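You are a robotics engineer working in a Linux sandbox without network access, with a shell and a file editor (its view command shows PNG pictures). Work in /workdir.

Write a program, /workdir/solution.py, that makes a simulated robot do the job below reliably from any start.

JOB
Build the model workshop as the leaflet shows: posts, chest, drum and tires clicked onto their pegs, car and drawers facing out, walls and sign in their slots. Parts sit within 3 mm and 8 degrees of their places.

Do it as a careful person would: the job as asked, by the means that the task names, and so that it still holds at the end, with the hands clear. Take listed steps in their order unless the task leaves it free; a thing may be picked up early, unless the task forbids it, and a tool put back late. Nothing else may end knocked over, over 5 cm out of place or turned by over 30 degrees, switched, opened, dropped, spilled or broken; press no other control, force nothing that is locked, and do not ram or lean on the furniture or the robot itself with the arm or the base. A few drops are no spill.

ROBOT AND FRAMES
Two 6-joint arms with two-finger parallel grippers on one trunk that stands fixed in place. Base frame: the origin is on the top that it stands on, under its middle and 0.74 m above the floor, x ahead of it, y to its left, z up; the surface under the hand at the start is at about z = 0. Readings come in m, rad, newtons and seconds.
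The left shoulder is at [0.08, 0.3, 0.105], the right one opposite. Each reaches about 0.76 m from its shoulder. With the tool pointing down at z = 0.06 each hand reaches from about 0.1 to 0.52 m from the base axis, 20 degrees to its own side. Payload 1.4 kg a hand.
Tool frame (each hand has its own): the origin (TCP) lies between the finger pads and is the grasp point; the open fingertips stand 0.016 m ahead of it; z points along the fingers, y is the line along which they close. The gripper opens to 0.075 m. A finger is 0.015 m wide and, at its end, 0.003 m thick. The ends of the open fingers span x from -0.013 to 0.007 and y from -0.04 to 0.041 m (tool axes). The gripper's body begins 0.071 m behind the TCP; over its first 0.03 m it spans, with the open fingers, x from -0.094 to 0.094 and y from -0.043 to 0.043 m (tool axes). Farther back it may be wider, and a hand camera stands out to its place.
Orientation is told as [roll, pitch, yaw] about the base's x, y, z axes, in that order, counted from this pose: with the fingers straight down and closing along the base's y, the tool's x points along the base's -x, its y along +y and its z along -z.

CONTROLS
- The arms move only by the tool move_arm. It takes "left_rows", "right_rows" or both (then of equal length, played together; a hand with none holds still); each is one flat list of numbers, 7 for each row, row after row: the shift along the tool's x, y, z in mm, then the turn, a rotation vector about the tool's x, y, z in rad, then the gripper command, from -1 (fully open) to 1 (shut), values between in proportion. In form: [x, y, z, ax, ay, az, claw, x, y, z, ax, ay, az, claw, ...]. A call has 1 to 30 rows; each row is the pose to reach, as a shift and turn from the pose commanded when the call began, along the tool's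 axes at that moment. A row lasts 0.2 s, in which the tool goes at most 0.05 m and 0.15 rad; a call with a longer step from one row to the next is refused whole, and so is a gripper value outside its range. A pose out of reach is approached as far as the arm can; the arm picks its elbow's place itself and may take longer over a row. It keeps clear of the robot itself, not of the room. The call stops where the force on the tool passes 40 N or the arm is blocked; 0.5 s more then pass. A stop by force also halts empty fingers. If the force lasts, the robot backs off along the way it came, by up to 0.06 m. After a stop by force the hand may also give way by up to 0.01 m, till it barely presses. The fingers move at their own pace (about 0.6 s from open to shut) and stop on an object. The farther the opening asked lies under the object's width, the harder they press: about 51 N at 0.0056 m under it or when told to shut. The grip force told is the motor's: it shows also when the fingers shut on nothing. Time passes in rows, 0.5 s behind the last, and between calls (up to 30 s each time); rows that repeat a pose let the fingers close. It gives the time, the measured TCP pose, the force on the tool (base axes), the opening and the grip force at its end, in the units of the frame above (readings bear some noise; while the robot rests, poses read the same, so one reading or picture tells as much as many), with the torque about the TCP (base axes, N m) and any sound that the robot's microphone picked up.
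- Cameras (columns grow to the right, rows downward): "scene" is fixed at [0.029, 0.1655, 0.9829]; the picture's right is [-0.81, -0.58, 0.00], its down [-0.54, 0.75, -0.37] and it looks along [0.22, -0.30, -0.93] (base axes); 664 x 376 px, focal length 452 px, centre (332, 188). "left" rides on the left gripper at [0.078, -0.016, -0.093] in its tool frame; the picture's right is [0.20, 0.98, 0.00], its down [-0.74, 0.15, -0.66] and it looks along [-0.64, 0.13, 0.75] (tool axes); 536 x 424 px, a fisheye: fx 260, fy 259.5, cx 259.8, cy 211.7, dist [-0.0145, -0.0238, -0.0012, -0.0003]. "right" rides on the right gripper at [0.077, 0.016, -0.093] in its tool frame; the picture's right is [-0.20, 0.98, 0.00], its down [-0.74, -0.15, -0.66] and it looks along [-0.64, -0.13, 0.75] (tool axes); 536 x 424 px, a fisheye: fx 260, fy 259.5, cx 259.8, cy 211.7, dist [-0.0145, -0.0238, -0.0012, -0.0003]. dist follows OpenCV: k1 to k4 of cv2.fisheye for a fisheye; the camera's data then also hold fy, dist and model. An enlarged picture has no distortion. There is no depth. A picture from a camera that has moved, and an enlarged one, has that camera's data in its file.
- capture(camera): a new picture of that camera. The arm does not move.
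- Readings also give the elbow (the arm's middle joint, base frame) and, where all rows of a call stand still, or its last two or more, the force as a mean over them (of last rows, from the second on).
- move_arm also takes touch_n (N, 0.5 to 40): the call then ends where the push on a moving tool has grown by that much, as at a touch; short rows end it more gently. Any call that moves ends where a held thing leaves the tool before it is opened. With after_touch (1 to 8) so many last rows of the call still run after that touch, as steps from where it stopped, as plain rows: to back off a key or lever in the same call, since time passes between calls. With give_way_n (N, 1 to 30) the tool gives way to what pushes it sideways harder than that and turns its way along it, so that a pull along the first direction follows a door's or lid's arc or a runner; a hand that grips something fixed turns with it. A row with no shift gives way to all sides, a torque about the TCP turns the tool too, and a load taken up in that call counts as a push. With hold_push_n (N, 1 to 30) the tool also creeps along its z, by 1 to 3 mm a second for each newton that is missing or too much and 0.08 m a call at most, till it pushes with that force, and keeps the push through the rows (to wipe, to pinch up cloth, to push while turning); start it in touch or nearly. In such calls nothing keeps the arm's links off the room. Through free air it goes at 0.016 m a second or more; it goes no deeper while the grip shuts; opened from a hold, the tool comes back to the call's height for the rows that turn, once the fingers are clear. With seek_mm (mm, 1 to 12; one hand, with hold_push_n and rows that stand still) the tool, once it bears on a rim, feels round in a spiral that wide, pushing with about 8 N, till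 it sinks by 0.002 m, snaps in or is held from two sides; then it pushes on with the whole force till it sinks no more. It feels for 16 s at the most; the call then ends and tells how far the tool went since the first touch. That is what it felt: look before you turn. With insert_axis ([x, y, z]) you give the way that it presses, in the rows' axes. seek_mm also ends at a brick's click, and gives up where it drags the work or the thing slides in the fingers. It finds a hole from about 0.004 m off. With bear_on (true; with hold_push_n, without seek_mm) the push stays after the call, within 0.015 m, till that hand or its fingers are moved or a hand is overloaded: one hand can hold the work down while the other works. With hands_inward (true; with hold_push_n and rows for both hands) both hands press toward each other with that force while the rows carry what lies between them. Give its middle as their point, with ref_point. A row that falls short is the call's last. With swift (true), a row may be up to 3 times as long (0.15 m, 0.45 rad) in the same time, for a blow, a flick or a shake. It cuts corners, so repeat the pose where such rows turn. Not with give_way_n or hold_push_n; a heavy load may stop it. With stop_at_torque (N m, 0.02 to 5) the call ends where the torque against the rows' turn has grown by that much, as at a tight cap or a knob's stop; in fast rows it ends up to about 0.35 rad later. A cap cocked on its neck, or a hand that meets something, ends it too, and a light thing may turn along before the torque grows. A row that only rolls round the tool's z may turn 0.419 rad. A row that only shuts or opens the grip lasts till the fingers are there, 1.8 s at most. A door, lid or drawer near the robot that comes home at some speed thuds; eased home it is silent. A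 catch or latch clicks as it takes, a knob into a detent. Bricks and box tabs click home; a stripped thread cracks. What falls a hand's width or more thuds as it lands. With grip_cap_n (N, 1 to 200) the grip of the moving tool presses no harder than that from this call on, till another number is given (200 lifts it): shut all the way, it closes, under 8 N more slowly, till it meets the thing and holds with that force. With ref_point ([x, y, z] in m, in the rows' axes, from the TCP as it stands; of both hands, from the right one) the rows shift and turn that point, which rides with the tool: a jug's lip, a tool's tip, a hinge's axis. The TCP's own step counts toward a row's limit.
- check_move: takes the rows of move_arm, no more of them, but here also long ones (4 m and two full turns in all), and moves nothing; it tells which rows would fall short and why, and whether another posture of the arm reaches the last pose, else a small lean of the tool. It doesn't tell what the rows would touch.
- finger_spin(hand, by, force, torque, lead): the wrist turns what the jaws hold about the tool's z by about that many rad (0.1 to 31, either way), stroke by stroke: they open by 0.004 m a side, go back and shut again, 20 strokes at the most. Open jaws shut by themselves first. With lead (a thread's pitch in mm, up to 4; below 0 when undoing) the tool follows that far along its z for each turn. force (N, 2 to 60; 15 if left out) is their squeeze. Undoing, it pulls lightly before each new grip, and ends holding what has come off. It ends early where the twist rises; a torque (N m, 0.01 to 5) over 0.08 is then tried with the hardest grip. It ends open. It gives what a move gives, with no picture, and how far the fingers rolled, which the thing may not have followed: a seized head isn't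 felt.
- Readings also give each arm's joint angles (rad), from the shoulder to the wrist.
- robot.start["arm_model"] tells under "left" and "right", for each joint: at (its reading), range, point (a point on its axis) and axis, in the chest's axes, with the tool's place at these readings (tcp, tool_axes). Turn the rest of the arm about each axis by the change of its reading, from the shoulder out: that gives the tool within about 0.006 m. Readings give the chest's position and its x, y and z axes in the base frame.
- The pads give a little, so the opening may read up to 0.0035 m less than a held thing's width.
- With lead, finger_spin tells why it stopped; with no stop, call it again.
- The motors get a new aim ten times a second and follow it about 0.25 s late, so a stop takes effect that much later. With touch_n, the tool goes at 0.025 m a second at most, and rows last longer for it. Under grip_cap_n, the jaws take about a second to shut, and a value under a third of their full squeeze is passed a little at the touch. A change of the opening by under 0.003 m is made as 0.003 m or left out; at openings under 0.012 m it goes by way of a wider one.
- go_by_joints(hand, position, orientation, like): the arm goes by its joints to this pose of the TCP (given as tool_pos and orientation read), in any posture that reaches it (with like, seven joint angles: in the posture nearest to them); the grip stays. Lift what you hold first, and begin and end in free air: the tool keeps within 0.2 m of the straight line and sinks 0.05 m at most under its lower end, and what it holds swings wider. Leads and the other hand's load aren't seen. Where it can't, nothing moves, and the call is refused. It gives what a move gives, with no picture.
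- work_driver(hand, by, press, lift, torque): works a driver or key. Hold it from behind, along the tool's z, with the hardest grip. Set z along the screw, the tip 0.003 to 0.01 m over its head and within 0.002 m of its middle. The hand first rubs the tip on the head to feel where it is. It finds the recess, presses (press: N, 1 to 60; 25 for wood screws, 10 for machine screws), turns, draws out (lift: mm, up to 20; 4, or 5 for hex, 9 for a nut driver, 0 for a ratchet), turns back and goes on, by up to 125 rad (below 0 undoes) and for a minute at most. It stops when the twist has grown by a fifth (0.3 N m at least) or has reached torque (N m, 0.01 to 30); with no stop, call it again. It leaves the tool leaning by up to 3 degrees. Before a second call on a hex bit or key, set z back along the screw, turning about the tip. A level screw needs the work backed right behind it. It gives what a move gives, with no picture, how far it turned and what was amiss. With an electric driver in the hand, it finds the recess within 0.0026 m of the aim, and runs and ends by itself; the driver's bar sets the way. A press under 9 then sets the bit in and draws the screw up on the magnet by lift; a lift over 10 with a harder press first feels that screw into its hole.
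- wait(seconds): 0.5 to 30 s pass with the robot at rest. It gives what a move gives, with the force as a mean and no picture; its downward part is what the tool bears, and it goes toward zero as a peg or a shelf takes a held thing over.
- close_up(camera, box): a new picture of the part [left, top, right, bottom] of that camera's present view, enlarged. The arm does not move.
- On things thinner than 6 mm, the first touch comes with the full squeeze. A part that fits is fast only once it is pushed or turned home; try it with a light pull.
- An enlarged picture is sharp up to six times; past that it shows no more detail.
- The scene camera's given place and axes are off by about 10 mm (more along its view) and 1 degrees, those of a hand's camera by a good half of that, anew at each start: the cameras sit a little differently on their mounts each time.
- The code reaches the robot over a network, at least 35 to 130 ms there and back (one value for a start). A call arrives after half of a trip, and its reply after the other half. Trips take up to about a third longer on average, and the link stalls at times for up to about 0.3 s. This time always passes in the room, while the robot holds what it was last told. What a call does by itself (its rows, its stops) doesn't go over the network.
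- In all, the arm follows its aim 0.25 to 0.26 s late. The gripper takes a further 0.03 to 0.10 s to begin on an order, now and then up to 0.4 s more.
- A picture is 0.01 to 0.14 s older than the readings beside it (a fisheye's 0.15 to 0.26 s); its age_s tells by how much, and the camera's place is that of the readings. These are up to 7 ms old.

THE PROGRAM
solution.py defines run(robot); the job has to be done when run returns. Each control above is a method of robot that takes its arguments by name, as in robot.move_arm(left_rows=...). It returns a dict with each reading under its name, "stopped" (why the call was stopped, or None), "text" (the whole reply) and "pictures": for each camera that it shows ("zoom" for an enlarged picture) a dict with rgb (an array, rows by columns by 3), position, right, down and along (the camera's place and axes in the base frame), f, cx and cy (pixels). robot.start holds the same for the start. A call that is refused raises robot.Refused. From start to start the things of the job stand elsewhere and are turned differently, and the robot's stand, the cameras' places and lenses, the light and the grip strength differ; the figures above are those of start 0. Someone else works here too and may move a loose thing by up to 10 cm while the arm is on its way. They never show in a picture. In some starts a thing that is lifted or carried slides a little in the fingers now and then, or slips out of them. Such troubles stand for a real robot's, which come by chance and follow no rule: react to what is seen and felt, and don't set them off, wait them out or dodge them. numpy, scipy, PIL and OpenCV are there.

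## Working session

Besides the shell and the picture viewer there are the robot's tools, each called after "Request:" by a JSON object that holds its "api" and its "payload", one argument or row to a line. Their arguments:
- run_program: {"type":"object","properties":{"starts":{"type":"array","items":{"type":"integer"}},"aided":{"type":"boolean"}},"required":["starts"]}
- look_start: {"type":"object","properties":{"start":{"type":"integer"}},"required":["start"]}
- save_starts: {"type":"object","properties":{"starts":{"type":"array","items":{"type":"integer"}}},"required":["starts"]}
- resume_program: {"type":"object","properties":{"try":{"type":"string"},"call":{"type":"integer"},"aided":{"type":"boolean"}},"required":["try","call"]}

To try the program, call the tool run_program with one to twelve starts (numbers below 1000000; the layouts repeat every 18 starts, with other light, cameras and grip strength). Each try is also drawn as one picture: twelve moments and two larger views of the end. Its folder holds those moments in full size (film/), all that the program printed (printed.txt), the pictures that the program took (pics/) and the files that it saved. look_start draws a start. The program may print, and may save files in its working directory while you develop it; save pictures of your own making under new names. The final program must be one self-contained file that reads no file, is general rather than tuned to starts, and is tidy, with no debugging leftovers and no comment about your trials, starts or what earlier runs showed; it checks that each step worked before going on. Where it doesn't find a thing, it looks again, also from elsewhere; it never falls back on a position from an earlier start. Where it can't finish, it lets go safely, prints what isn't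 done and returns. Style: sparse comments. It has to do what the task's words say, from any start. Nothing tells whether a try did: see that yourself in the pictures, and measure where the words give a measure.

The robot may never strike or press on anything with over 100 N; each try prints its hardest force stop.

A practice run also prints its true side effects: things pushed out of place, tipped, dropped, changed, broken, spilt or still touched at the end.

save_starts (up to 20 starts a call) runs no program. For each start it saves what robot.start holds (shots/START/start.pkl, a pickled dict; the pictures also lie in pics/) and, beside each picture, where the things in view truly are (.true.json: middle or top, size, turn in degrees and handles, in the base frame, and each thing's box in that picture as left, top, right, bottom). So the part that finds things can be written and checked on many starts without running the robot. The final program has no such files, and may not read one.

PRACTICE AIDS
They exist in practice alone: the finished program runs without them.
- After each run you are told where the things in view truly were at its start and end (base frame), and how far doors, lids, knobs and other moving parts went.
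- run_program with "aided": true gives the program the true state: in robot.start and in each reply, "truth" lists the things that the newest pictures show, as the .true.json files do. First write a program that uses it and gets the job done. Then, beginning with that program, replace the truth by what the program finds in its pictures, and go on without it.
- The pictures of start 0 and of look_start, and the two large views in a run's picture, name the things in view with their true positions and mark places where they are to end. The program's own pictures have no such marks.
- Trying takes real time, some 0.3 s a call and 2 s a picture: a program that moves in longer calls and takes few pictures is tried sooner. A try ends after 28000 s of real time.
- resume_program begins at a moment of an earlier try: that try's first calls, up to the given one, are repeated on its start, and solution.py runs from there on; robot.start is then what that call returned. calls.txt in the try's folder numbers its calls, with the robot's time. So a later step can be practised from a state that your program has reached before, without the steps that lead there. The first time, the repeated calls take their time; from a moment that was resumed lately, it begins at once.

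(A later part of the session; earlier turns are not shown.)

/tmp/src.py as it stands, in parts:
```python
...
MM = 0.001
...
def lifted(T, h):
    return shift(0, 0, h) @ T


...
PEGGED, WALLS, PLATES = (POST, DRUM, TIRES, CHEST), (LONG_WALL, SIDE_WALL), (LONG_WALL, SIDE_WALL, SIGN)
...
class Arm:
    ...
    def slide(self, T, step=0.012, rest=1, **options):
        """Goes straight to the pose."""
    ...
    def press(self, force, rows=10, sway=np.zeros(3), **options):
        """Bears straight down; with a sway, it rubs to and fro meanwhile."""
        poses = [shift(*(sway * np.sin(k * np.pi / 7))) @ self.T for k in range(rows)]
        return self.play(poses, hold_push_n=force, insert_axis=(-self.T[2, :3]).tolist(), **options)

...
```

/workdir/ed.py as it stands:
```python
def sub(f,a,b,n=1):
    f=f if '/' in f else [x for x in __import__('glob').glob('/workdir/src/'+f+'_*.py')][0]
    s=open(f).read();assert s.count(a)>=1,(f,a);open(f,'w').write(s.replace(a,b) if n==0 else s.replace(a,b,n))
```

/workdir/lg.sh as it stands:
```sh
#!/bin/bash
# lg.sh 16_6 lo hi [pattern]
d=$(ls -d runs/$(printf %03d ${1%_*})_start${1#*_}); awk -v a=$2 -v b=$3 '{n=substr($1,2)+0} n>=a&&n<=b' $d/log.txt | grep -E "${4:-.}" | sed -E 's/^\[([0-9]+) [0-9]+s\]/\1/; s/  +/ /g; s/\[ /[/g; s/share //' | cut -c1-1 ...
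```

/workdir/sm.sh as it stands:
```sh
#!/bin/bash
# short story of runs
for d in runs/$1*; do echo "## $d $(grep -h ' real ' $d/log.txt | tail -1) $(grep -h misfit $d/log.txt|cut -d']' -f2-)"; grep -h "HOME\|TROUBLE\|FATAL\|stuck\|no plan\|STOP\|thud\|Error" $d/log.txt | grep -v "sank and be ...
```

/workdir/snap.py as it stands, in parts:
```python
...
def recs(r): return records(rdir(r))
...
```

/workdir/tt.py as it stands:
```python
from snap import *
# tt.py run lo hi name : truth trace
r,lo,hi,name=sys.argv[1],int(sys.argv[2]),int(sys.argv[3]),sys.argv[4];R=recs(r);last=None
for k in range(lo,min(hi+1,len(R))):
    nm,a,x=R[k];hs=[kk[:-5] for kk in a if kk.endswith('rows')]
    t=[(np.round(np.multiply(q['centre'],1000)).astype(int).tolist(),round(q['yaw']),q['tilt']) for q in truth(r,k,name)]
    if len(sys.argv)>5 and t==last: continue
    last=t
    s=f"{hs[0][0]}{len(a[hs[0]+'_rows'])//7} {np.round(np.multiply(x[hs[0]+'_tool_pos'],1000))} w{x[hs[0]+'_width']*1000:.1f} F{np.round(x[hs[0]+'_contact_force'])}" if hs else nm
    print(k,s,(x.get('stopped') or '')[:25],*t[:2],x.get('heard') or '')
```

Request:
{"api": "run_program", "payload": {
  "starts": [48,49,50,51,52,53,54,55,56,57,58,59],
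  "aided": true
}}

```text
start 48: the program ran to its end; ended at 1152 s after 755 calls; force stops 0; side effects: none; picture: runs/020_start48/film.png
truly, at the start (base frame, m): workshop floor slab middle [0.371, 0.051, 0.013], turned -85.0 degrees; long brick wall middle [0.343, 0.357, 0.051], turned 5.0 degrees; notched brick wall middle [0.347, 0.312, 0.051], turned 5.0 degrees; notched brick wall middle [0.351, 0.267, 0.051], turned 5.0 degrees; workshop sign middle [0.47, 0.121, 0.016], turned -86.0 degrees; lift deck middle [0.397, -0.172, 0.009], turned -62.0 degrees; show coupe middle [0.374, -0.299, 0.016], turned 176.0 degrees; lift post middle [0.239, -0.065, 0.009], turned -159.0 degrees; lift post middle [0.284, -0.166, 0.009], turned 173.0 degrees; tool chest middle [0.292, -0.24, 0.01], turned 42.0 degrees; oil drum middle [0.459, -0.282, 0.01], turned 106.0 degrees; tire stack middle [0.244, 0.122, 0.013], turned -37.0 degrees; dashboard middle [0.343, 0.465, 0.017], turned -85.0 degrees; push bar middle [0.426, 0.488, 0.01], turned -85.0 degrees; flat box leaflet middle [0.579, 0.421, 0.133], turned 95.0 degrees; windshield middle [0.249, 0.451, 0.015], turned -85.0 degrees
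truly, at the end (base frame, m): workshop floor slab middle [0.371, 0.051, 0.013], turned -85.0 degrees; long brick wall middle [0.441, 0.057, 0.053], turned -85.0 degrees; notched brick wall middle [0.36, 0.161, 0.053], turned 5.0 degrees; notched brick wall middle [0.38, -0.059, 0.053], turned 5.0 degrees; workshop sign middle [0.317, 0.045, 0.1], turned -85.0 degrees; lift deck middle [0.369, 0.089, 0.049], turned -85.0 degrees; show coupe middle [0.37, 0.088, 0.065], turned -174.0 degrees; lift post middle [0.373, 0.046, 0.04], turned 141.0 degrees; lift post middle [0.365, 0.132, 0.04], turned -148.0 degrees; tool chest middle [0.424, -0.007, 0.032], turned -85.0 degrees; oil drum middle [0.378, -0.031, 0.029], turned -175.0 degrees; tire stack middle [0.332, -0.005, 0.029], turned -67.0 degrees; dashboard middle [0.343, 0.465, 0.017], turned -85.0 degrees; push bar middle [0.426, 0.488, 0.01], turned -85.0 degrees; flat box leaflet middle [0.579, 0.421, 0.133], turned 95.0 degrees
the sign has shifted
the workshop is built

start 49: the program ran to its end; ended at 1076 s after 720 calls; force stops 0; side effects: none; picture: runs/020_start49/film.png
truly, at the start (base frame, m): workshop floor slab middle [0.345, -0.034, 0.013], turned -92.0 degrees; long brick wall middle [0.379, 0.266, 0.051], turned 0.0 degrees; notched brick wall middle [0.379, 0.221, 0.051], turned 0.0 degrees; notched brick wall middle [0.379, 0.176, 0.051], turned 0.0 degrees; workshop sign middle [0.235, 0.097, 0.016], turned 90.0 degrees; lift deck middle [0.339, -0.228, 0.009], turned -84.0 degrees; show coupe middle [0.389, -0.381, 0.015], turned 90.0 degrees; lift post middle [0.319, -0.403, 0.007], turned -103.0 degrees; lift post middle [0.253, -0.353, 0.009], turned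 1.0 degrees; tool chest middle [0.484, -0.208, 0.01], turned 65.0 degrees; oil drum middle [0.233, -0.262, 0.009], turned 48.0 degrees; tire stack middle [0.471, -0.266, 0.013], turned -4.0 degrees; dashboard middle [0.388, 0.373, 0.017], turned -90.0 degrees; push bar middle [0.473, 0.389, 0.01], turned -90.0 degrees; windshield middle [0.293, 0.368, 0.015], turned -90.0 degrees; pickup bed middle [0.388, 0.458, 0.014], turned -90.0 degrees
truly, at the end (base frame, m): workshop floor slab middle [0.345, -0.034, 0.013], turned -92.0 degrees; long brick wall middle [0.416, -0.036, 0.053], turned -92.0 degrees; notched brick wall middle [0.342, -0.144, 0.053], turned -2.0 degrees; notched brick wall middle [0.348, 0.076, 0.053], turned -1.0 degrees; workshop sign middle [0.291, -0.032, 0.1], turned 89.0 degrees; lift deck middle [0.348, 0.004, 0.049], turned -91.0 degrees; show coupe middle [0.349, 0.003, 0.065], turned 179.0 degrees; lift post middle [0.347, -0.039, 0.04], turned 66.0 degrees; lift post middle [0.349, 0.047, 0.04], turned 152.0 degrees; tool chest middle [0.391, -0.097, 0.032], turned -91.0 degrees; oil drum middle [0.343, -0.116, 0.029], turned -166.0 degrees; tire stack middle [0.3, -0.085, 0.029], turned 7.0 degrees; windshield middle [0.293, 0.368, 0.015], turned -90.0 degrees; open cab middle [0.293, 0.458, 0.019], turned -90.0 degrees; dashboard middle [0.388, 0.373, 0.017], turned -90.0 degrees; pickup bed middle [0.388, 0.458, 0.014], turned -90.0 degrees
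the workshop is built

start 50: the program ran to its end; ended at 2024 s after 1465 calls; force stops 0; side effects: none; picture: runs/020_start50/film.png
truly, at the start (base frame, m): workshop floor slab middle [0.294, -0.041, 0.013], turned 176.0 degrees; long brick wall middle [0.383, 0.311, 0.051], turned -3.0 degrees; notched brick wall middle [0.381, 0.266, 0.051], turned -3.0 degrees; notched brick wall middle [0.379, 0.221, 0.051], turned -3.0 degrees; workshop sign middle [0.377, 0.176, 0.021], turned -3.0 degrees; lift deck middle [0.33, -0.201, 0.009], turned -97.0 degrees; show coupe middle [0.367, -0.34, 0.015], turned -116.0 degrees; lift post middle [0.229, -0.21, 0.009], turned 115.0 degrees; lift post middle [0.284, -0.337, 0.009], turned -123.0 degrees; tool chest middle [0.439, 0.099, 0.01], turned 174.0 degrees; oil drum middle [0.469, -0.286, 0.01], turned 92.0 degrees; tire stack middle [0.211, -0.304, 0.013], turned -100.0 degrees; dashboard middle [0.398, 0.417, 0.017], turned -93.0 degrees; windshield middle [0.303, 0.417, 0.015], turned -93.0 degrees; push bar middle [0.484, 0.428, 0.01], turned -93.0 degrees; pickup bed middle [0.402, 0.502, 0.014], turned -93.0 degrees
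truly, at the end (base frame, m): workshop floor slab middle [0.294, -0.041, 0.013], turned 176.0 degrees; long brick wall middle [0.289, -0.112, 0.053], turned -4.0 degrees; notched brick wall middle [0.404, -0.049, 0.053], turned -94.0 degrees; notched brick wall middle [0.184, -0.033, 0.053], turned -94.0 degrees; workshop sign middle [0.297, 0.013, 0.1], turned -4.0 degrees; lift deck middle [0.332, -0.045, 0.049], turned -4.0 degrees; show coupe middle [0.331, -0.047, 0.065], turned 86.0 degrees; lift post middle [0.288, -0.043, 0.04], turned 33.0 degrees; lift post middle [0.374, -0.049, 0.04], turned -140.0 degrees; tool chest middle [0.228, -0.084, 0.032], turned 176.0 degrees; oil drum middle [0.212, -0.035, 0.029], turned 75.0 degrees; tire stack middle [0.245, 0.007, 0.029], turned -71.0 degrees; windshield middle [0.303, 0.417, 0.015], turned -93.0 degrees; open cab middle [0.307, 0.507, 0.019], turned -93.0 degrees; dashboard middle [0.398, 0.417, 0.017], turned -93.0 degrees; pickup bed middle [0.402, 0.502, 0.014], turned -93.0 degrees
the long wall does not go into its place
the long wall may not stand as it was put
the slab is not where it was
the workshop is built

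start 51: the program ran to its end; ended at 1167 s after 748 calls; force stops 0; side effects: none; picture: runs/020_start51/film.png
truly, at the start (base frame, m): workshop floor slab middle [0.344, 0.097, 0.013], turned -89.0 degrees; long brick wall middle [0.346, 0.375, 0.051], turned 0.0 degrees; notched brick wall middle [0.346, 0.33, 0.051], turned 0.0 degrees; notched brick wall middle [0.346, 0.285, 0.051], turned 0.0 degrees; workshop sign middle [0.346, 0.24, 0.021], turned 0.0 degrees; lift deck middle [0.32, -0.157, 0.009], turned -84.0 degrees; show coupe middle [0.214, -0.061, 0.015], turned 178.0 degrees; lift post middle [0.136, -0.122, 0.007], turned 25.0 degrees; lift post middle [0.447, -0.172, 0.009], turned -2.0 degrees; tool chest middle [0.423, -0.091, 0.01], turned -137.0 degrees; oil drum middle [0.236, 0.019, 0.01], turned 93.0 degrees; tire stack middle [0.453, -0.033, 0.013], turned 173.0 degrees; dashboard middle [0.355, 0.482, 0.017], turned -90.0 degrees; flat box leaflet middle [0.587, 0.418, 0.133], turned 90.0 degrees; push bar middle [0.44, 0.498, 0.01], turned -90.0 degrees; windshield middle [0.26, 0.477, 0.015], turned -90.0 degrees
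truly, at the end (base frame, m): workshop floor slab middle [0.344, 0.097, 0.013], turned -89.0 degrees; long brick wall middle [0.415, 0.097, 0.053], turned -89.0 degrees; notched brick wall middle [0.345, -0.014, 0.053], turned 1.0 degrees; notched brick wall middle [0.343, 0.207, 0.053], turned 1.0 degrees; workshop sign middle [0.29, 0.097, 0.1], turned -90.0 degrees; lift deck middle [0.345, 0.135, 0.049], turned -90.0 degrees; show coupe middle [0.345, 0.134, 0.065], turned 180.0 degrees; lift post middle [0.346, 0.092, 0.04], turned 143.0 degrees; lift post middle [0.345, 0.178, 0.04], turned -175.0 degrees; tool chest middle [0.393, 0.035, 0.032], turned -89.0 degrees; tire stack middle [0.3, 0.044, 0.029], turned -162.0 degrees; windshield middle [0.26, 0.477, 0.015], turned -90.0 degrees; dashboard middle [0.355, 0.482, 0.017], turned -90.0 degrees; open cab middle [0.26, 0.567, 0.019], turned -90.0 degrees; pickup bed middle [0.355, 0.567, 0.014], turned -90.0 degrees; push bar middle [0.44, 0.498, 0.01], turned -90.0 degrees
the deck is not where it was
the workshop is built

start 52: the program ran to its end; ended at 1305 s after 858 calls; force stops 0; side effects: none; picture: runs/020_start52/film.png
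truly, at the start (base frame, m): workshop floor slab middle [0.237, 0.041, 0.013], turned -3.0 degrees; long brick wall middle [0.397, 0.319, 0.051], turned -3.0 degrees; notched brick wall middle [0.395, 0.274, 0.051], turned -3.0 degrees; notched brick wall middle [0.393, 0.229, 0.051], turned -3.0 degrees; workshop sign middle [0.391, 0.184, 0.021], turned -3.0 degrees; lift deck middle [0.33, -0.231, 0.009], turned -95.0 degrees; show coupe middle [0.457, -0.34, 0.015], turned -65.0 degrees; lift post middle [0.18, -0.081, 0.007], turned 36.0 degrees; lift post middle [0.457, -0.13, 0.009], turned 135.0 degrees; tool chest middle [0.219, -0.203, 0.009], turned 101.0 degrees; oil drum middle [0.468, 0.131, 0.01], turned -165.0 degrees; tire stack middle [0.438, -0.019, 0.013], turned -47.0 degrees; dashboard middle [0.412, 0.426, 0.017], turned -93.0 degrees; windshield middle [0.317, 0.425, 0.015], turned -93.0 degrees; push bar middle [0.497, 0.437, 0.01], turned -93.0 degrees; pickup bed middle [0.416, 0.511, 0.014], turned -93.0 degrees
truly, at the end (base frame, m): workshop floor slab middle [0.237, 0.041, 0.013], turned -3.0 degrees; long brick wall middle [0.24, 0.112, 0.053], turned -3.0 degrees; notched brick wall middle [0.127, 0.046, 0.053], turned 87.0 degrees; notched brick wall middle [0.347, 0.036, 0.053], turned 87.0 degrees; workshop sign middle [0.235, -0.013, 0.1], turned 177.0 degrees; lift deck middle [0.199, 0.044, 0.049], turned -3.0 degrees; show coupe middle [0.199, 0.045, 0.065], turned -92.0 degrees; lift post middle [0.242, 0.043, 0.04], turned -23.0 degrees; lift post middle [0.156, 0.047, 0.04], turned -103.0 degrees; tool chest middle [0.301, 0.086, 0.032], turned -3.0 degrees; oil drum middle [0.319, 0.037, 0.029], turned 151.0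 degrees; tire stack middle [0.287, -0.005, 0.029], turned -22.0 degrees; windshield middle [0.317, 0.425, 0.015], turned -93.0 degrees; open cab middle [0.321, 0.515, 0.019], turned -93.0 degrees; dashboard middle [0.412, 0.426, 0.017], turned -93.0 degrees; pickup bed middle [0.416, 0.511, 0.014], turned -93.0 degrees
the tires is not where it was
the workshop is built

start 53: the program ran to its end; ended at 1719 s after 1017 calls; force stops 1, the hardest at 45 N; side effects: none; picture: runs/020_start53/film.png
truly, at the start (base frame, m): workshop floor slab middle [0.297, 0.073, 0.013], turned -179.0 degrees; long brick wall middle [0.334, 0.324, 0.051], turned 4.0 degrees; notched brick wall middle [0.337, 0.279, 0.051], turned 4.0 degrees; notched brick wall middle [0.341, 0.234, 0.051], turned 4.0 degrees; workshop sign middle [0.344, 0.189, 0.021], turned 4.0 degrees; lift deck middle [0.327, -0.183, 0.009], turned -96.0 degrees; show coupe middle [0.394, -0.328, 0.015], turned 54.0 degrees; lift post middle [0.241, -0.062, 0.009], turned -135.0 degrees; lift post middle [0.292, -0.094, 0.009], turned 15.0 degrees; tool chest middle [0.473, 0.023, 0.01], turned 107.0 degrees; oil drum middle [0.231, -0.215, 0.01], turned 176.0 degrees; tire stack middle [0.464, -0.19, 0.013], turned -160.0 degrees; dashboard middle [0.336, 0.431, 0.017], turned -86.0 degrees; push bar middle [0.42, 0.452, 0.01], turned -86.0 degrees; flat box leaflet middle [0.572, 0.383, 0.133], turned 94.0 degrees; windshield middle [0.242, 0.42, 0.015], turned -86.0 degrees
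truly, at the end (base frame, m): workshop floor slab middle [0.297, 0.073, 0.013], turned -179.0 degrees; long brick wall middle [0.333, 0.331, 0.018], turned 5.0 degrees; notched brick wall middle [0.498, 0.22, 0.034], turned 146.0 degrees; notched brick wall middle [0.414, -0.031, 0.014], turned 19.0 degrees; workshop sign middle [0.343, 0.189, 0.021], turned 4.0 degrees; lift deck middle [0.335, 0.072, 0.049], turned 1.0 degrees; show coupe middle [0.335, 0.071, 0.065], turned 90.0 degrees; lift post middle [0.378, 0.072, 0.04], turned -49.0 degrees; lift post middle [0.292, 0.071, 0.04], turned 158.0 degrees; tool chest middle [0.236, 0.025, 0.032], turned -179.0 degrees; oil drum middle [0.215, 0.072, 0.029], turned 170.0 degrees; tire stack middle [0.245, 0.117, 0.029], turned -143.0 degrees; windshield middle [0.242, 0.42, 0.015], turned -86.0 degrees; open cab middle [0.236, 0.509, 0.019], turned -86.0 degrees; dashboard middle [0.336, 0.431, 0.017], turned -86.0 degrees; pickup bed middle [0.33, 0.516, 0.014], turned -86.0 degrees
the long wall slipped out of the hand
the grip on the long wall is amiss
the long wall sits badly in the fingers
no free way for the right arm
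no free way for the left arm
no free way for the left arm
no free way for the left arm
no free way for the left arm
no free way for the left arm
no free way for the left arm
no free way for the left arm
no free way for the left arm
no free way for the left arm
no free way for the left arm
a long wall was not found
the grip on the side wall is amiss
the grip on the side wall is amiss
a side wall was not found
the hand does not get down to the side wall
the side wall sits badly in the fingers
the side wall does not come down where it should
the side wall does not come down where it should
the side wall does not come down where it should
the side wall does not come down where it should
the side wall does not come down where it should
the side wall does not come down where it should
the side wall does not come down where it should
the side wall does not come down where it should
the side wall does not come down where it should
the side wall does not come down where it should
the side wall does not come down where it should
the side wall sits badly in the fingers
the side wall slipped out of the hand
the grip on the side wall is amiss
a side wall was not found
a side wall was not found
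not done: long wall, side wall, side wall, sign

start 54: the program ran to its end; ended at 1355 s after 827 calls; force stops 0; side effects: none; picture: runs/020_start54/film.png
truly, at the start (base frame, m): workshop floor slab middle [0.355, -0.037, 0.013], turned -95.0 degrees; long brick wall middle [0.4, 0.268, 0.051], turned -6.0 degrees; notched brick wall middle [0.396, 0.223, 0.051], turned -6.0 degrees; notched brick wall middle [0.391, 0.178, 0.051], turned -6.0 degrees; workshop sign middle [0.387, 0.133, 0.021], turned -6.0 degrees; lift deck middle [0.322, -0.242, 0.009], turned -111.0 degrees; show coupe middle [0.199, -0.368, 0.015], turned -98.0 degrees; lift post middle [0.178, -0.081, 0.007], turned 13.0 degrees; lift post middle [0.368, -0.361, 0.009], turned 112.0 degrees; tool chest middle [0.474, -0.095, 0.01], turned 129.0 degrees; oil drum middle [0.46, -0.255, 0.01], turned 149.0 degrees; tire stack middle [0.443, -0.371, 0.013], turned 31.0 degrees; dashboard middle [0.421, 0.374, 0.017], turned -96.0 degrees; windshield middle [0.326, 0.378, 0.015], turned -96.0 degrees; push bar middle [0.507, 0.38, 0.01], turned -96.0 degrees; pickup bed middle [0.429, 0.458, 0.014], turned -96.0 degrees
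truly, at the end (base frame, m): workshop floor slab middle [0.355, -0.037, 0.013], turned -95.0 degrees; long brick wall middle [0.426, -0.043, 0.053], turned -95.0 degrees; notched brick wall middle [0.364, 0.073, 0.053], turned -5.0 degrees; notched brick wall middle [0.346, -0.147, 0.053], turned -5.0 degrees; workshop sign middle [0.301, -0.034, 0.1], turned -95.0 degrees; lift deck middle [0.36, 0.0, 0.049], turned -94.0 degrees; show coupe middle [0.361, 0.0, 0.065], turned 176.0 degrees; lift post middle [0.357, -0.042, 0.04], turned 174.0 degrees; lift post middle [0.364, 0.043, 0.04], turned 162.0 degrees; tool chest middle [0.398, -0.103, 0.032], turned -94.0 degrees; oil drum middle [0.349, -0.119, 0.029], turned 90.0 degrees; tire stack middle [0.307, -0.085, 0.029], turned 81.0 degrees; windshield middle [0.326, 0.378, 0.015], turned -96.0 degrees; open cab middle [0.335, 0.468, 0.019], turned -96.0 degrees; dashboard middle [0.421, 0.374, 0.017], turned -96.0 degrees; pickup bed middle [0.429, 0.458, 0.014], turned -96.0 degrees
the chest does not come down where it should
the chest does not come down where it should
the chest does not come down where it should
the chest does not come down where it should
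the chest does not come down where it should
the chest does not come down where it should
the chest does not come down where it should
the chest does not come down where it should
the chest does not come down where it should
the chest does not come down where it should
the chest does not come down where it should
the workshop is built

start 55: the program ran to its end; ended at 1144 s after 712 calls; force stops 0; side effects: none; picture: runs/020_start55/film.png
truly, at the start (base frame, m): workshop floor slab middle [0.191, 0.057, 0.013], turned -179.0 degrees; long brick wall middle [0.339, 0.296, 0.051], turned -4.0 degrees; notched brick wall middle [0.335, 0.251, 0.051], turned -4.0 degrees; notched brick wall middle [0.332, 0.206, 0.051], turned -4.0 degrees; workshop sign middle [0.328, 0.161, 0.021], turned -4.0 degrees; lift deck middle [0.358, -0.136, 0.009], turned -171.0 degrees; show coupe middle [0.21, -0.211, 0.016], turned -24.0 degrees; lift post middle [0.149, -0.12, 0.007], turned 146.0 degrees; lift post middle [0.188, -0.336, 0.009], turned -6.0 degrees; tool chest middle [0.371, 0.044, 0.01], turned 138.0 degrees; oil drum middle [0.341, -0.341, 0.01], turned -51.0 degrees; tire stack middle [0.362, -0.234, 0.013], turned 130.0 degrees; dashboard middle [0.357, 0.402, 0.017], turned -94.0 degrees; windshield middle [0.261, 0.404, 0.015], turned -94.0 degrees; push bar middle [0.442, 0.411, 0.01], turned -94.0 degrees; open cab middle [0.268, 0.494, 0.019], turned -94.0 degrees
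truly, at the end (base frame, m): workshop floor slab middle [0.191, 0.057, 0.013], turned -179.0 degrees; long brick wall middle [0.192, -0.014, 0.053], turned 1.0 degrees; notched brick wall middle [0.301, 0.06, 0.053], turned -89.0 degrees; workshop sign middle [0.188, 0.112, 0.1], turned 1.0 degrees; lift deck middle [0.228, 0.056, 0.049], turned -179.0 degrees; show coupe middle [0.229, 0.055, 0.065], turned 91.0 degrees; lift post middle [0.186, 0.055, 0.04], turned -169.0 degrees; lift post middle [0.272, 0.057, 0.04], turned -48.0 degrees; windshield middle [0.261, 0.404, 0.015], turned -94.0 degrees; open cab middle [0.268, 0.494, 0.019], turned -94.0 degrees; dashboard middle [0.357, 0.402, 0.017], turned -94.0 degrees; pickup bed middle [0.363, 0.487, 0.014], turned -94.0 degrees; push bar middle [0.442, 0.411, 0.01], turned -94.0 degrees; fuel tank middle [0.449, 0.491, 0.014], turned -94.0 degrees; hot rod chassis middle [0.378, 0.686, 0.027], turned -94.0 degrees; flat box leaflet middle [0.582, 0.32, 0.133], turned 86.0 degrees
the deck is not where it was
the long wall slipped out of the hand
the long wall is not where it was
the long wall is not where it was
the long wall is not where it was
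the workshop is built

start 56: the program ran to its end; ended at 1367 s after 858 calls; force stops 0; side effects: none; picture: runs/020_start56/film.png
truly, at the start (base frame, m): workshop floor slab middle [0.232, 0.05, 0.013], turned 157.0 degrees; long brick wall middle [0.314, 0.36, 0.051], turned 7.0 degrees; notched brick wall middle [0.32, 0.315, 0.051], turned 7.0 degrees; notched brick wall middle [0.325, 0.271, 0.051], turned 7.0 degrees; workshop sign middle [0.331, 0.226, 0.021], turned 7.0 degrees; lift deck middle [0.422, -0.171, 0.009], turned -73.0 degrees; show coupe middle [0.415, -0.289, 0.016], turned -163.0 degrees; lift post middle [0.454, 0.078, 0.009], turned 51.0 degrees; lift post middle [0.269, -0.25, 0.009], turned -174.0 degrees; tool chest middle [0.474, -0.062, 0.01], turned 76.0 degrees; oil drum middle [0.262, -0.134, 0.01], turned -173.0 degrees; tire stack middle [0.502, -0.272, 0.013], turned -57.0 degrees; flat box leaflet middle [0.549, 0.431, 0.133], turned 97.0 degrees; dashboard middle [0.311, 0.468, 0.017], turned -83.0 degrees; push bar middle [0.394, 0.493, 0.01], turned -83.0 degrees; windshield middle [0.217, 0.451, 0.015], turned -83.0 degrees
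truly, at the end (base frame, m): workshop floor slab middle [0.232, 0.05, 0.013], turned 157.0 degrees; long brick wall middle [0.204, -0.015, 0.053], turned -23.0 degrees; notched brick wall middle [0.131, 0.094, 0.053], turned -113.0 degrees; notched brick wall middle [0.334, 0.007, 0.053], turned -113.0 degrees; workshop sign middle [0.253, 0.101, 0.1], turned -23.0 degrees; lift deck middle [0.267, 0.034, 0.049], turned -23.0 degrees; show coupe middle [0.266, 0.034, 0.065], turned 67.0 degrees; lift post middle [0.227, 0.05, 0.04], turned 63.0 degrees; lift post middle [0.306, 0.017, 0.04], turned 45.0 degrees; tool chest middle [0.156, 0.031, 0.032], turned 156.0 degrees; oil drum middle [0.156, 0.083, 0.029], turned 161.0 degrees; tire stack middle [0.201, 0.111, 0.029], turned 7.0 degrees; windshield middle [0.217, 0.451, 0.015], turned -83.0 degrees; dashboard middle [0.311, 0.468, 0.017], turned -83.0 degrees; open cab middle [0.207, 0.541, 0.019], turned -83.0 degrees; push bar middle [0.394, 0.493, 0.01], turned -83.0 degrees
the car does not come down where it should
the car does not come down where it should
the car does not come down where it should
the car does not come down where it should
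the car does not come down where it should
the car does not come down where it should
the tires may not stand as it was put
the workshop is built

start 57: the program ran to its end; ended at 1202 s after 821 calls; force stops 0; side effects: none; picture: runs/020_start57/film.png
truly, at the start (base frame, m): workshop floor slab middle [0.383, -0.009, 0.013], turned -94.0 degrees; long brick wall middle [0.376, 0.311, 0.051], turned -5.0 degrees; notched brick wall middle [0.372, 0.266, 0.051], turned -5.0 degrees; notched brick wall middle [0.367, 0.221, 0.051], turned -5.0 degrees; workshop sign middle [0.363, 0.176, 0.021], turned -5.0 degrees; lift deck middle [0.324, -0.203, 0.009], turned -100.0 degrees; show coupe middle [0.277, -0.325, 0.015], turned 76.0 degrees; lift post middle [0.188, -0.279, 0.009], turned 24.0 degrees; lift post middle [0.403, -0.294, 0.009], turned -6.0 degrees; tool chest middle [0.225, 0.061, 0.01], turned 156.0 degrees; oil drum middle [0.435, -0.181, 0.01], turned -60.0 degrees; tire stack middle [0.185, -0.101, 0.012], turned -15.0 degrees; dashboard middle [0.395, 0.417, 0.017], turned -95.0 degrees; push bar middle [0.481, 0.424, 0.01], turned -95.0 degrees; windshield middle [0.3, 0.421, 0.015], turned -95.0 degrees; pickup bed middle [0.403, 0.502, 0.014], turned -95.0 degrees
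truly, at the end (base frame, m): workshop floor slab middle [0.383, -0.008, 0.013], turned -94.0 degrees; long brick wall middle [0.454, -0.013, 0.053], turned -94.0 degrees; notched brick wall middle [0.39, 0.101, 0.053], turned -4.0 degrees; notched brick wall middle [0.375, -0.119, 0.053], turned -4.0 degrees; workshop sign middle [0.329, -0.007, 0.1], turned -94.0 degrees; lift deck middle [0.387, 0.03, 0.049], turned -94.0 degrees; show coupe middle [0.389, 0.029, 0.065], turned 177.0 degrees; lift post middle [0.391, 0.072, 0.04], turned -171.0 degrees; lift post middle [0.385, -0.014, 0.04], turned -157.0 degrees; tool chest middle [0.427, -0.074, 0.032], turned -94.0 degrees; oil drum middle [0.378, -0.09, 0.029], turned -79.0 degrees; tire stack middle [0.336, -0.057, 0.029], turned -42.0 degrees; windshield middle [0.3, 0.421, 0.015], turned -95.0 degrees; open cab middle [0.309, 0.51, 0.019], turned -95.0 degrees; dashboard middle [0.395, 0.417, 0.017], turned -95.0 degrees; pickup bed middle [0.403, 0.502, 0.014], turned -95.0 degrees
the post does not go into its place
the post may not stand as it was put
the workshop is built

start 58: the program ran to its end; ended at 954 s after 644 calls; force stops 0; side effects: none; picture: runs/020_start58/film.png
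truly, at the start (base frame, m): workshop floor slab middle [0.385, 0.016, 0.013], turned -95.0 degrees; long brick wall middle [0.41, 0.317, 0.051], turned -3.0 degrees; notched brick wall middle [0.408, 0.272, 0.051], turned -3.0 degrees; notched brick wall middle [0.405, 0.227, 0.051], turned -3.0 degrees; workshop sign middle [0.403, 0.183, 0.021], turned -3.0 degrees; lift deck middle [0.262, -0.188, 0.009], turned -86.0 degrees; show coupe middle [0.277, -0.315, 0.016], turned -161.0 degrees; lift post middle [0.258, -0.011, 0.009], turned 23.0 degrees; lift post middle [0.382, -0.262, 0.009], turned 142.0 degrees; tool chest middle [0.415, -0.195, 0.01], turned -103.0 degrees; oil drum middle [0.508, -0.012, 0.01], turned -137.0 degrees; tire stack middle [0.478, -0.243, 0.013], turned 176.0 degrees; dashboard middle [0.426, 0.424, 0.017], turned -93.0 degrees; windshield middle [0.331, 0.424, 0.015], turned -93.0 degrees; push bar middle [0.512, 0.435, 0.01], turned -93.0 degrees; open cab middle [0.336, 0.514, 0.019], turned -93.0 degrees
truly, at the end (base frame, m): workshop floor slab middle [0.385, 0.016, 0.013], turned -95.0 degrees; long brick wall middle [0.456, 0.01, 0.053], turned -95.0 degrees; notched brick wall middle [0.394, 0.126, 0.053], turned -5.0 degrees; notched brick wall middle [0.376, -0.094, 0.053], turned -5.0 degrees; workshop sign middle [0.331, 0.021, 0.1], turned -95.0 degrees; lift deck middle [0.391, 0.054, 0.049], turned -95.0 degrees; show coupe middle [0.392, 0.054, 0.065], turned 175.0 degrees; lift post middle [0.387, 0.011, 0.04], turned 170.0 degrees; lift post middle [0.394, 0.097, 0.04], turned -179.0 degrees; tool chest middle [0.428, -0.05, 0.032], turned -95.0 degrees; oil drum middle [0.378, -0.066, 0.029], turned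 40.0 degrees; tire stack middle [0.337, -0.032, 0.029], turned -175.0 degrees; windshield middle [0.331, 0.424, 0.015], turned -93.0 degrees; open cab middle [0.336, 0.514, 0.019], turned -93.0 degrees; dashboard middle [0.426, 0.424, 0.017], turned -93.0 degrees; pickup bed middle [0.431, 0.509, 0.014], turned -93.0 degrees
the workshop is built

start 59: the program ran to its end; ended at 1478 s after 951 calls; force stops 0; side effects: none; picture: runs/020_start59/film.png
truly, at the start (base frame, m): workshop floor slab middle [0.309, -0.007, 0.013], turned -175.0 degrees; long brick wall middle [0.343, 0.279, 0.051], turned 7.0 degrees; notched brick wall middle [0.348, 0.234, 0.051], turned 7.0 degrees; notched brick wall middle [0.354, 0.189, 0.051], turned 7.0 degrees; workshop sign middle [0.359, 0.144, 0.021], turned 7.0 degrees; lift deck middle [0.329, -0.232, 0.009], turned -79.0 degrees; show coupe middle [0.435, -0.364, 0.015], turned -52.0 degrees; lift post middle [0.512, -0.274, 0.009], turned -36.0 degrees; lift post middle [0.263, -0.369, 0.007], turned -144.0 degrees; tool chest middle [0.337, -0.321, 0.01], turned 9.0 degrees; oil drum middle [0.483, 0.025, 0.01], turned -154.0 degrees; tire stack middle [0.273, -0.126, 0.013], turned -125.0 degrees; dashboard middle [0.34, 0.386, 0.017], turned -83.0 degrees; push bar middle [0.423, 0.411, 0.01], turned -83.0 degrees; flat box leaflet middle [0.578, 0.349, 0.133], turned 97.0 degrees; windshield middle [0.246, 0.37, 0.015], turned -83.0 degrees
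truly, at the end (base frame, m): workshop floor slab middle [0.309, -0.007, 0.013], turned -175.0 degrees; long brick wall middle [0.315, -0.077, 0.053], turned 5.0 degrees; notched brick wall middle [0.199, -0.016, 0.053], turned -85.0 degrees; notched brick wall middle [0.418, 0.004, 0.053], turned -85.0 degrees; workshop sign middle [0.305, 0.048, 0.1], turned 5.0 degrees; lift deck middle [0.347, -0.005, 0.049], turned 5.0 degrees; show coupe middle [0.346, -0.004, 0.065], turned 96.0 degrees; lift post middle [0.304, -0.009, 0.04], turned 148.0 degrees; lift post middle [0.389, -0.001, 0.04], turned 50.0 degrees; tool chest middle [0.251, -0.06, 0.032], turned -175.0 degrees; oil drum middle [0.227, -0.014, 0.029], turned 125.0 degrees; tire stack middle [0.253, 0.033, 0.029], turned -130.0 degrees; windshield middle [0.246, 0.37, 0.015], turned -83.0 degrees; open cab middle [0.236, 0.46, 0.019], turned -83.0 degrees; dashboard middle [0.34, 0.386, 0.017], turned -83.0 degrees; pickup bed middle [0.33, 0.471, 0.014], turned -83.0 degrees
the drum does not come down where it should
the drum does not come down where it should
the drum does not come down where it should
the drum does not come down where it should
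the drum does not come down where it should
the drum does not come down where it should
the drum does not come down where it should
the drum does not come down where it should
the drum does not come down where it should
the drum does not come down where it should
the drum does not come down where it should
the drum does not come down where it should
the drum does not come down where it should
the drum does not come down where it should
the drum does not come down where it should
the workshop is built
```

```bash
cd /workdir; grep -h "\] down " runs/020*/log.txt | sed -E 's/  +/ /g; s/\[ /[/g' | awk '{print $6}' | sort -n | tr '\n' ' '; echo; ./lg.sh 20_59 0 2000 "down|drum" | head -24; ./lg.sh 20_56 0 2000 "down|==== car" | head -12
```

```text
-13.04 -12.66 -12.13 -11.21 -10.7 -10.54 -10.46 -10.42 -10.12 -9.16 -9.1 -4.16 -4.09 -3.14 -3.12 -3.08 -2.93 -2.81 -2.6 -2.47 -2.46 -2.12 -2.05 -2.04 -1.88 -1.81 -1.7 -1.7 -1.68 -1.47 -1.4 -1.37 -1.35 -1.27 -1.02 -0.99 -0.6 -0.56 -0.54 -0.5 -0.38 -0.26 -0.23 -0.02 0.02 0.28 0.42 0.45 0.76 0.76 0.84 0.88 1.04 1.06 1.08 1.35 1.53 1.62 1.64 1.68 1.75 1.77 1.78 3.04 3.12 3.44 4.09 4.6 4.85 4.91 4.94 5.95 6.12 6.16 6.2 6.56 6.57 6.86 7.06 7.12 7.15 7.22 7.25 7.3 7.34 7.52 7.8 8.14 8.15 8.2 8.21 8.23 8.29 8.44 8.49 9.06 9.1 9.18 9.21 9.26 9.55 9.64 9.72 10.1 10.28 10.47 10.63 14.25 14.28 14.4 14.48 14.49 14.81 15.05 15.42 15.65 15.66 16.49 
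77 spots drum [[0.47, 0.022, 0.014]]
79 first drum 0.82 n 223 [79, 80, 86, 114]
81 more drum 0.87 n 253 [251, 111, 102, 103]
81 identified drum 251 [0.483 0.024 0.013] [-1. 0.002 -0.004] [-0.004 -0. -1. ]
112 down [0.63 0.79 -1.68 0.46 0.63 -0.26] [0.5 -2.4 4.2]
251 down [1.32 -0.47 -1.27 0.11 0.34 -0.04] [1.2 -0.6 4.7]
270 down [3.46 1.17 -2.47 0.09 -1.97 0.13] [-2. 0.8 4.9]
413 down [5.03 -3.94 1.62 -0.44 -1.56 0.41] [-1. 0.8 2.6]
511 ==== drum left spot 8.2 (1, 13) (1, 13) tilt 12
514 look drum 0.80 n 279 [-0.89 0.11 -1.17 -0.4 -0.14 0.08]
523 gauge drum 0.72 n 181 [-1.18 -0.19 0.68 0.16 0.26 -0.29] 2
526 down [-0.55 0.89 8.21 0.01 0.08 -0.17] [-0.7 -0.1 0.7]
527 TROUBLE the drum does not come down where it should
530 ==== drum left spot 6.4 (1, 13) (1, 13) tilt 12
533 gauge drum 0.73 n 186 [0.17 -0.09 -0.52 0.11 -0.07 0.32] 1
535 down [-0.35 -0.77 8.29 -0.16 -0.06 0.02] [-0.4 -0.2 0.6]
536 TROUBLE the drum does not come down where it should
536 ==== drum left spot 6.4 (1, 13) (1, 13) tilt 12
538 gauge drum 0.74 n 195 [0.43 -0.11 0.07 0.1 -0.12 0.16] 1
541 down [-0.69 0.19 9.06 0.33 0.24 0.1 ] [0.1 -1.2 1.4]
542 TROUBLE the drum does not come down where it should
542 ==== drum left spot 6.4 (1, 13) (1, 13) tilt 12
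544 gauge drum 0.75 n 198 [-0.18 -0.03 -0.02 0.01 0.06 0.06] 1
546 down [0.19 -0.27 10.47 0.17 0. -0.14] [0.3 0.2 1.5]
121 down [-2.15 0.98 -10.42 -1.17 0.41 0.46] [-0.4 0.4 3. ]
186 down [0.1 -0.03 -2.05 0.15 -0.05 0.18] [1.6 0.5 1.1]
204 down [-4.54 0.41 -10.46 -0.39 1.66 1.09] [0.8 -0.8 3.9]
284 ==== car right spot 2.7 (0, 29) (0, 29) tilt 6
298 down [0.55 0.74 7.52 0.04 -0.12 -0.1 ] [-0.4 -0.3 0. ]
299 TROUBLE the car does not come down where it should
301 ==== car right spot 2.5 (0, 29) (0, 29) tilt 6
306 down [0.64 0.25 7.06 0.08 0.1 0.12] [0. 0.5 0.7]
307 TROUBLE the car does not come down where it should
310 ==== car right spot 2.5 (0, 29) (0, 29) tilt 6
316 down [1.27 -0.41 7.15 0.13 -0.02 -0.26] [-0.6 -1. -0.9]
317 TROUBLE the car does not come down where it should
```

```bash
cd /workdir && ./py - <<'E'
from snap import *
for r,ns in (('20_59',(525,526,535,112)),('20_56',(297,298,120,121,204))):
  for n in ns:
    nm,a,x=recs(r)[n];h=[k[:-5] for k in a if k.endswith('rows')][0]
    t=[l for l in x['text'].split('\n') if not l.startswith(('left','right','chest','clock','truth'))]
    print(r,n,len(a[h+'_rows'])//7,{k:v for k,v in a.items() if 'rows' not in k},x['clock'],x[h+'_tool_pos'],x[h+'_contact_force'],str(t)[:300])
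E
```

```text
20_59 525 7 {} 833.0 [0.1627, 0.1459, 0.0368] [0.8, -2.0, 0.1] []
20_59 526 14 {'hold_push_n': 3, 'insert_axis': [0.21435343855686312, -0.0015361198321426695, 0.9767549558178398]} 836.5 [0.1626, 0.1455, 0.0294] [-0.7, -0.1, 0.7] []
20_59 535 14 {'hold_push_n': 3, 'insert_axis': [0.21576693969393237, -0.00655262296839946, 0.9764229057469662]} 864.0 [0.1804, 0.2304, 0.0287] [-0.4, -0.2, 0.6] []
20_59 112 14 {'hold_push_n': 3, 'insert_axis': [0.7869582246354081, -0.005922327317863987, 0.6169778591795873]} 276.5 [0.2627, -0.0195, 0.0444] [0.5, -2.4, 4.2] []
20_56 297 2 {} 528.5 [0.1527, -0.1051, 0.0465] [-1.2, -2.7, -1.0] []
20_56 298 14 {'hold_push_n': 3, 'insert_axis': [0.0971365193864142, -0.03376128481523608, 0.9946982820177771]} 531.9 [0.153, -0.1043, 0.0378] [-0.4, -0.3, 0.0] []
20_56 120 2 {} 281.8 [0.3195, 0.0602, 0.0686] [1.2, -0.2, 0.4] []
20_56 121 14 {'hold_push_n': 3, 'insert_axis': [-0.7436791227840929, 0.003954333889106474, 0.6685250373610369]} 285.2 [0.3167, 0.0607, 0.0424] [-0.4, 0.4, 3.0] []
20_56 204 14 {'hold_push_n': 3, 'insert_axis': [-0.749132558235258, -0.009194150633991378, 0.6623563072742775]} 409.1 [0.2578, 0.091, 0.049] [0.8, -0.8, 3.9] []
```

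```bash
cd /workdir && ./py - <<'E'
from ed import sub
sub('j','''        arm.press(3, 14)
''','''        arm.slide(lifted(T, 0.012 if kind in WALLS else MM), 0.002, 2, touch_n=7)
        arm.press(*((5, 16) if kind in WALLS else (3, 5)))
''')
E
./sm.sh 020 | grep -v "^$" | sed 's/| @[0-9]* TROUBLE the [a-z ]* does not come down where it should//g' | cut -c1-420; ./lg.sh 20_56 0 2000 "tires" | tail -22 | head -12
```

```text
## runs/020_start48 [754 1151s] real 2585  misfit 36 []
post:1 post:1 | @267 TROUBLE the sign has shifted deck:0 car:0 chest:0 tires:0 drum:1 long wall:0 side wall:0 side wall:0 sign:0 
## runs/020_start49 [719 1076s] real 2435  misfit 51 []
post:0 post:0 deck:0 car:0 chest:0 tires:0 drum:1 long wall:0 side wall:0 side wall:0 sign:0 
## runs/020_start50 [1464 2024s] real 5503  misfit 55 []
post:1 post:0 deck:0 car:0 chest:0 tires:0 drum:0 | @783 TROUBLE the long wall does not go into its place | @795 TROUBLE the long wall may not stand as it was put | @1063 TROUBLE the slab is not where it was long wall:2 side wall:0 side wall:0 sign:2 
## runs/020_start51 [747 1167s] real 2578  misfit 39 []
post:1 post:1 | @278 TROUBLE the deck is not where it was deck:0 car:0 chest:0 tires:0 drum:0 long wall:0 side wall:0 side wall:0 sign:0 sign:1 
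## runs/020_start52 [857 1304s] real 2968  misfit 50 []
post:1 post:1 deck:0 car:0 chest:0 | @420 TROUBLE the tires is not where it was tires:0 drum:0 long wall:0 side wall:0 side wall:0 sign:0 
## runs/020_start53 [1016 1719s] real 3928  misfit 65 []
post:4 post:1 deck:0 car:0 car:0 chest:0 tires:0 drum:1 | @629 STOP (left hand): the held thing left the tool; the commanded pose is now the | @629 SOUND thud | @629 TROUBLE the long wall slipped out of the hand | @642 TROUBLE the grip on the long wall is amiss | @663 TROUBLE the long wall sits badly in the fingers | @668 TROUBLE no free way for the right arm | @668 TROUBLE no free way for the left arm | @668 TROUBLE
## runs/020_start54 [826 1354s] real 2980  misfit 53 []
post:0 post:0 deck:0 car:0            chest:0 tires:0 drum:0 long wall:0 side wall:0 side wall:0 sign:0 
## runs/020_start55 [711 1144s] real 2512  misfit 45 []
post:1 post:0 | @226 TROUBLE the deck is not where it was deck:0 car:0 chest:0 tires:1 drum:0 | @504 STOP (left hand): the held thing left the tool; the commanded pose is now the | @504 SOUND thud | @504 TROUBLE the long wall slipped out of the hand | @508 TROUBLE the long wall is not where it was | @513 TROUBLE the long wall is not where it was | @517 TROUBLE the long wall is not where it was long wall:0 side wall:0
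## runs/020_start56 [857 1367s] real 3103  misfit 62 []
post:0 post:0 deck:0       car:0 chest:1 | @484 TROUBLE the tires may not stand as it was put tires:0 drum:0 long wall:0 side wall:0 side wall:0 sign:2 
## runs/020_start57 [820 1202s] real 2714  misfit 49 []
post:0 | @338 TROUBLE the post does not go into its place | @348 TROUBLE the post may not stand as it was put post:0 deck:0 car:0 chest:0 tires:0 drum:0 long wall:0 side wall:0 side wall:0 sign:0 
## runs/020_start58 [643 954s] real 2114  misfit 40 []
post:0 post:0 deck:0 car:0 chest:0 tires:0 drum:0 long wall:0 side wall:0 side wall:0 sign:0 
## runs/020_start59 [950 1478s] real 3348  misfit 30 []
post:2 post:1 deck:0 car:0 chest:0 tires:0               drum:0 long wall:0 side wall:1 side wall:0 sign:0 
95 spots tires [[0.5, -0.269, 0.023], [0.233, -0.048, 0.023], [0.411, -0.205, 0.023], [0.477, -0.029, 0.023], [0.239, -0.136, 0.023], [0.398, 0.352, 0.023]]
97 first tires 0.86 n 150 [-22, -21, 80, 80]
97 identified tires 80 [0.502 -0.27 0.013] [-0.002 -0.008 1. ] [1. -0.01 -0.002]
465 ==== tires right spot 2.1 (0, 32) (0, 32) tilt 12
467 look tires 0.59 n 166 [-0.12 -4.55 -0.02 0.31 -0.07 -0.55]
477 gauge tires 0.36 n 65 [0.49 0.46 -1.3 0.16 -0.82 0.23] 2
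478 gauge tires 0.40 n 56 [0.28 0.37 -0.94 -0.08 -0.67 0.14] 5
484 look tires 0.42 n 127 [0.88 -0.79 -0.37 -0.02 -0.16 -1.24]
484 TROUBLE the tires may not stand as it was put
486 first tires 0.52 n 121 [-50, 28, 28, 28]
486 identified tires 43 [0.46 -0.21 0.013] [0. -0.002 1. ] [0.241 -0.971 0. ]
486 ==== tires right seat 0.1 (0, 30) (0, 30) tilt 0
```

```bash
cd /workdir && ./lg.sh 20_53 618 672 | grep -v "no free" | cut -c1-140 | head -50; ./py tt.py 20_53 626 670 "long brick" c | cut -c1-150
```

```text
619 slab 0.96 n 628 [2.89 0.36 0.55 -0.48 -0.02 -0.28]
620 look car 0.81 n 637 [-0.67 -1.44 -0.1 -0.42 -0.3 -0.49]
620 inspected car 1.5 0.7
620 ==== long wall left seat 0.4 (0, 28) (0, 28) tilt 12
623 look long wall 0.78 n 412 [0.54 2.15 -1.61 -0.26 -0.75 0.31]
627 shut 4.3 [-0.26 -0.12 -0.48 -0.02 -0.12 0.22]
629 STOP stopped in row 9 (left hand): the held thing left the tool; the commanded pose is now the 
629 SOUND thud
629 TROUBLE the long wall slipped out of the hand
631 first long wall 0.48 n 215 [37]
631 identified long wall 37 [0.331 0.229 0.053] [-0.025 0.035 0.999] [-0.998 -0.059 -0.025]
631 ==== long wall left seat 6.0 (11, 24) (11, 24) tilt 36
633 look long wall 0.42 n 91 [0.66 -1.7 -0.4 3.3 0.52 0.97]
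634 slab 0.74 n 169 [2.36 0.7 -1.45 0.09 -0.26 0.16]
641 shut 0.0 [0.55 0.04 0.24 -0.11 0.1 -0.12]
642 TROUBLE the grip on the long wall is amiss
645 first long wall 0.50 n 232 [47]
645 identified long wall 47 [0.329 0.23 0.055] [0.008 0.004 1. ] [0.998 0.069 0.008]
645 ==== long wall left seat 3.0 (0, 28) (0, 28) tilt 12
647 look long wall 0.84 n 163 [-1.32 3.79 0.32 6.78 -0.63 0.28]
648 slab 0.94 n 254 [1.08 1.36 -0.94 -0.21 -0.1 0.09]
652 shut 4.2 [-0.52 0.1 -0.7 0.23 -0.21 0.18]
655 gauge long wall 0.49 n 171 [-0.93 -0.32 24.28 0.57 -9.82 -0.15] 5
656 gauge long wall 0.51 n 160 [-7.52 -0.22 22.86 0.45 -11.22 -0.2 ] 15
657 slab 0.95 n 587 [0.17 -0.62 -0.9 0.07 -0.44 -0.06]
657 miss [-22.97 -0.21 37.34 -26.6 -0.81 -0.51] [-0.19 10.96 -0.16] [-2.2 2.2 -1.6]
660 gauge long wall 0.45 n 128 [-0.06 -0.06 0.75 0.35 -2.76 -0.06] 1
661 gauge long wall 0.44 n 125 [-0.41 -0.05 0.96 0.36 -2.87 0.01] 5
662 gauge long wall 0.54 n 101 [-4.65 0.07 -0.04 -0.21 -28.11 0.14] 15
663 slab 0.96 n 489 [-0.96 0.8 -0.19 0.18 0.22 0.06]
663 miss [-34.88 1.11 75.62 -58.79 -0.18 -18.94] [0.02 28.37 -0.39] [-3.2 1.7 -0.5]
663 TROUBLE the long wall sits badly in the fingers
664 ==== long wall left hand 8.1 (0, 33) (12, 16) tilt 82
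666 gauge long wall 0.28 n 72 [-0.18 0.03 -0.44 -0.17 0.97 0.12] 1
667 gauge long wall 0.31 n 57 [-0.55 0.03 -1.08 -0.15 1.1 0.17] 5
668 gauge long wall 0.50 n 45 [-4.47 0.05 -0.27 -0.21 -40.81 0. ] 15
668 ==== long wall left hand 8.1 (0, 33) (12, 15) tilt 86
668 ==== long wall left hand 8.1 (0, 33) (12, 15) tilt 82
668 ==== long wall left hand 8.1 (0, 33) (12, 16) tilt 91
668 ==== long wall left hand 8.1 (0, 33) (12, 15) tilt 82
668 ==== long wall left hand 8.1 (0, 33) (12, 15) tilt 81
668 ==== long wall left hand 8.1 (0, 33) (12, 16) tilt 91
668 ==== long wall left hand 8.1 (0, 33) (12, 15) tilt 86
668 ==== long wall left hand 8.1 (0, 33) (12, 15) tilt 79
668 ==== long wall left hand 8.1 (0, 33) (12, 15) tilt 86
668 ==== long wall left hand 8.1 (0, 33) (12, 16) tilt 94
670 opened [-0.2 0.31 -0.39 -0. -0. 0.06] [0.5 -0.4 0.5]
626 l2 [334. 322.  70.] w14.2 F[-1. -1.  1.]  ([334, 324, 51], 4, 0) 
628 l6 [336. 322. 106.] w4.3 F[-1. -0. -2.]  ([336, 324, 87], 4, 0) 
629 l22 [319. 240. 269.] w0.0 F[ 1. -0. -1.] stopped in row 9 (left ha ([325, 279, 60], 4, 6) thud
630 l16 [300. 169. 160.] w0.0 F[ 2. -0.  0.]  ([334, 280, 60], 4, 7) 
632 l16 [256. 232. 106.] w33.9 F[-0.  0.  1.]  ([337, 281, 60], 4, 8) 
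653 l6 [329. 230. 109.] w4.2 F[-0.  0. -1.]  ([337, 281, 59], 4, 8) 
```

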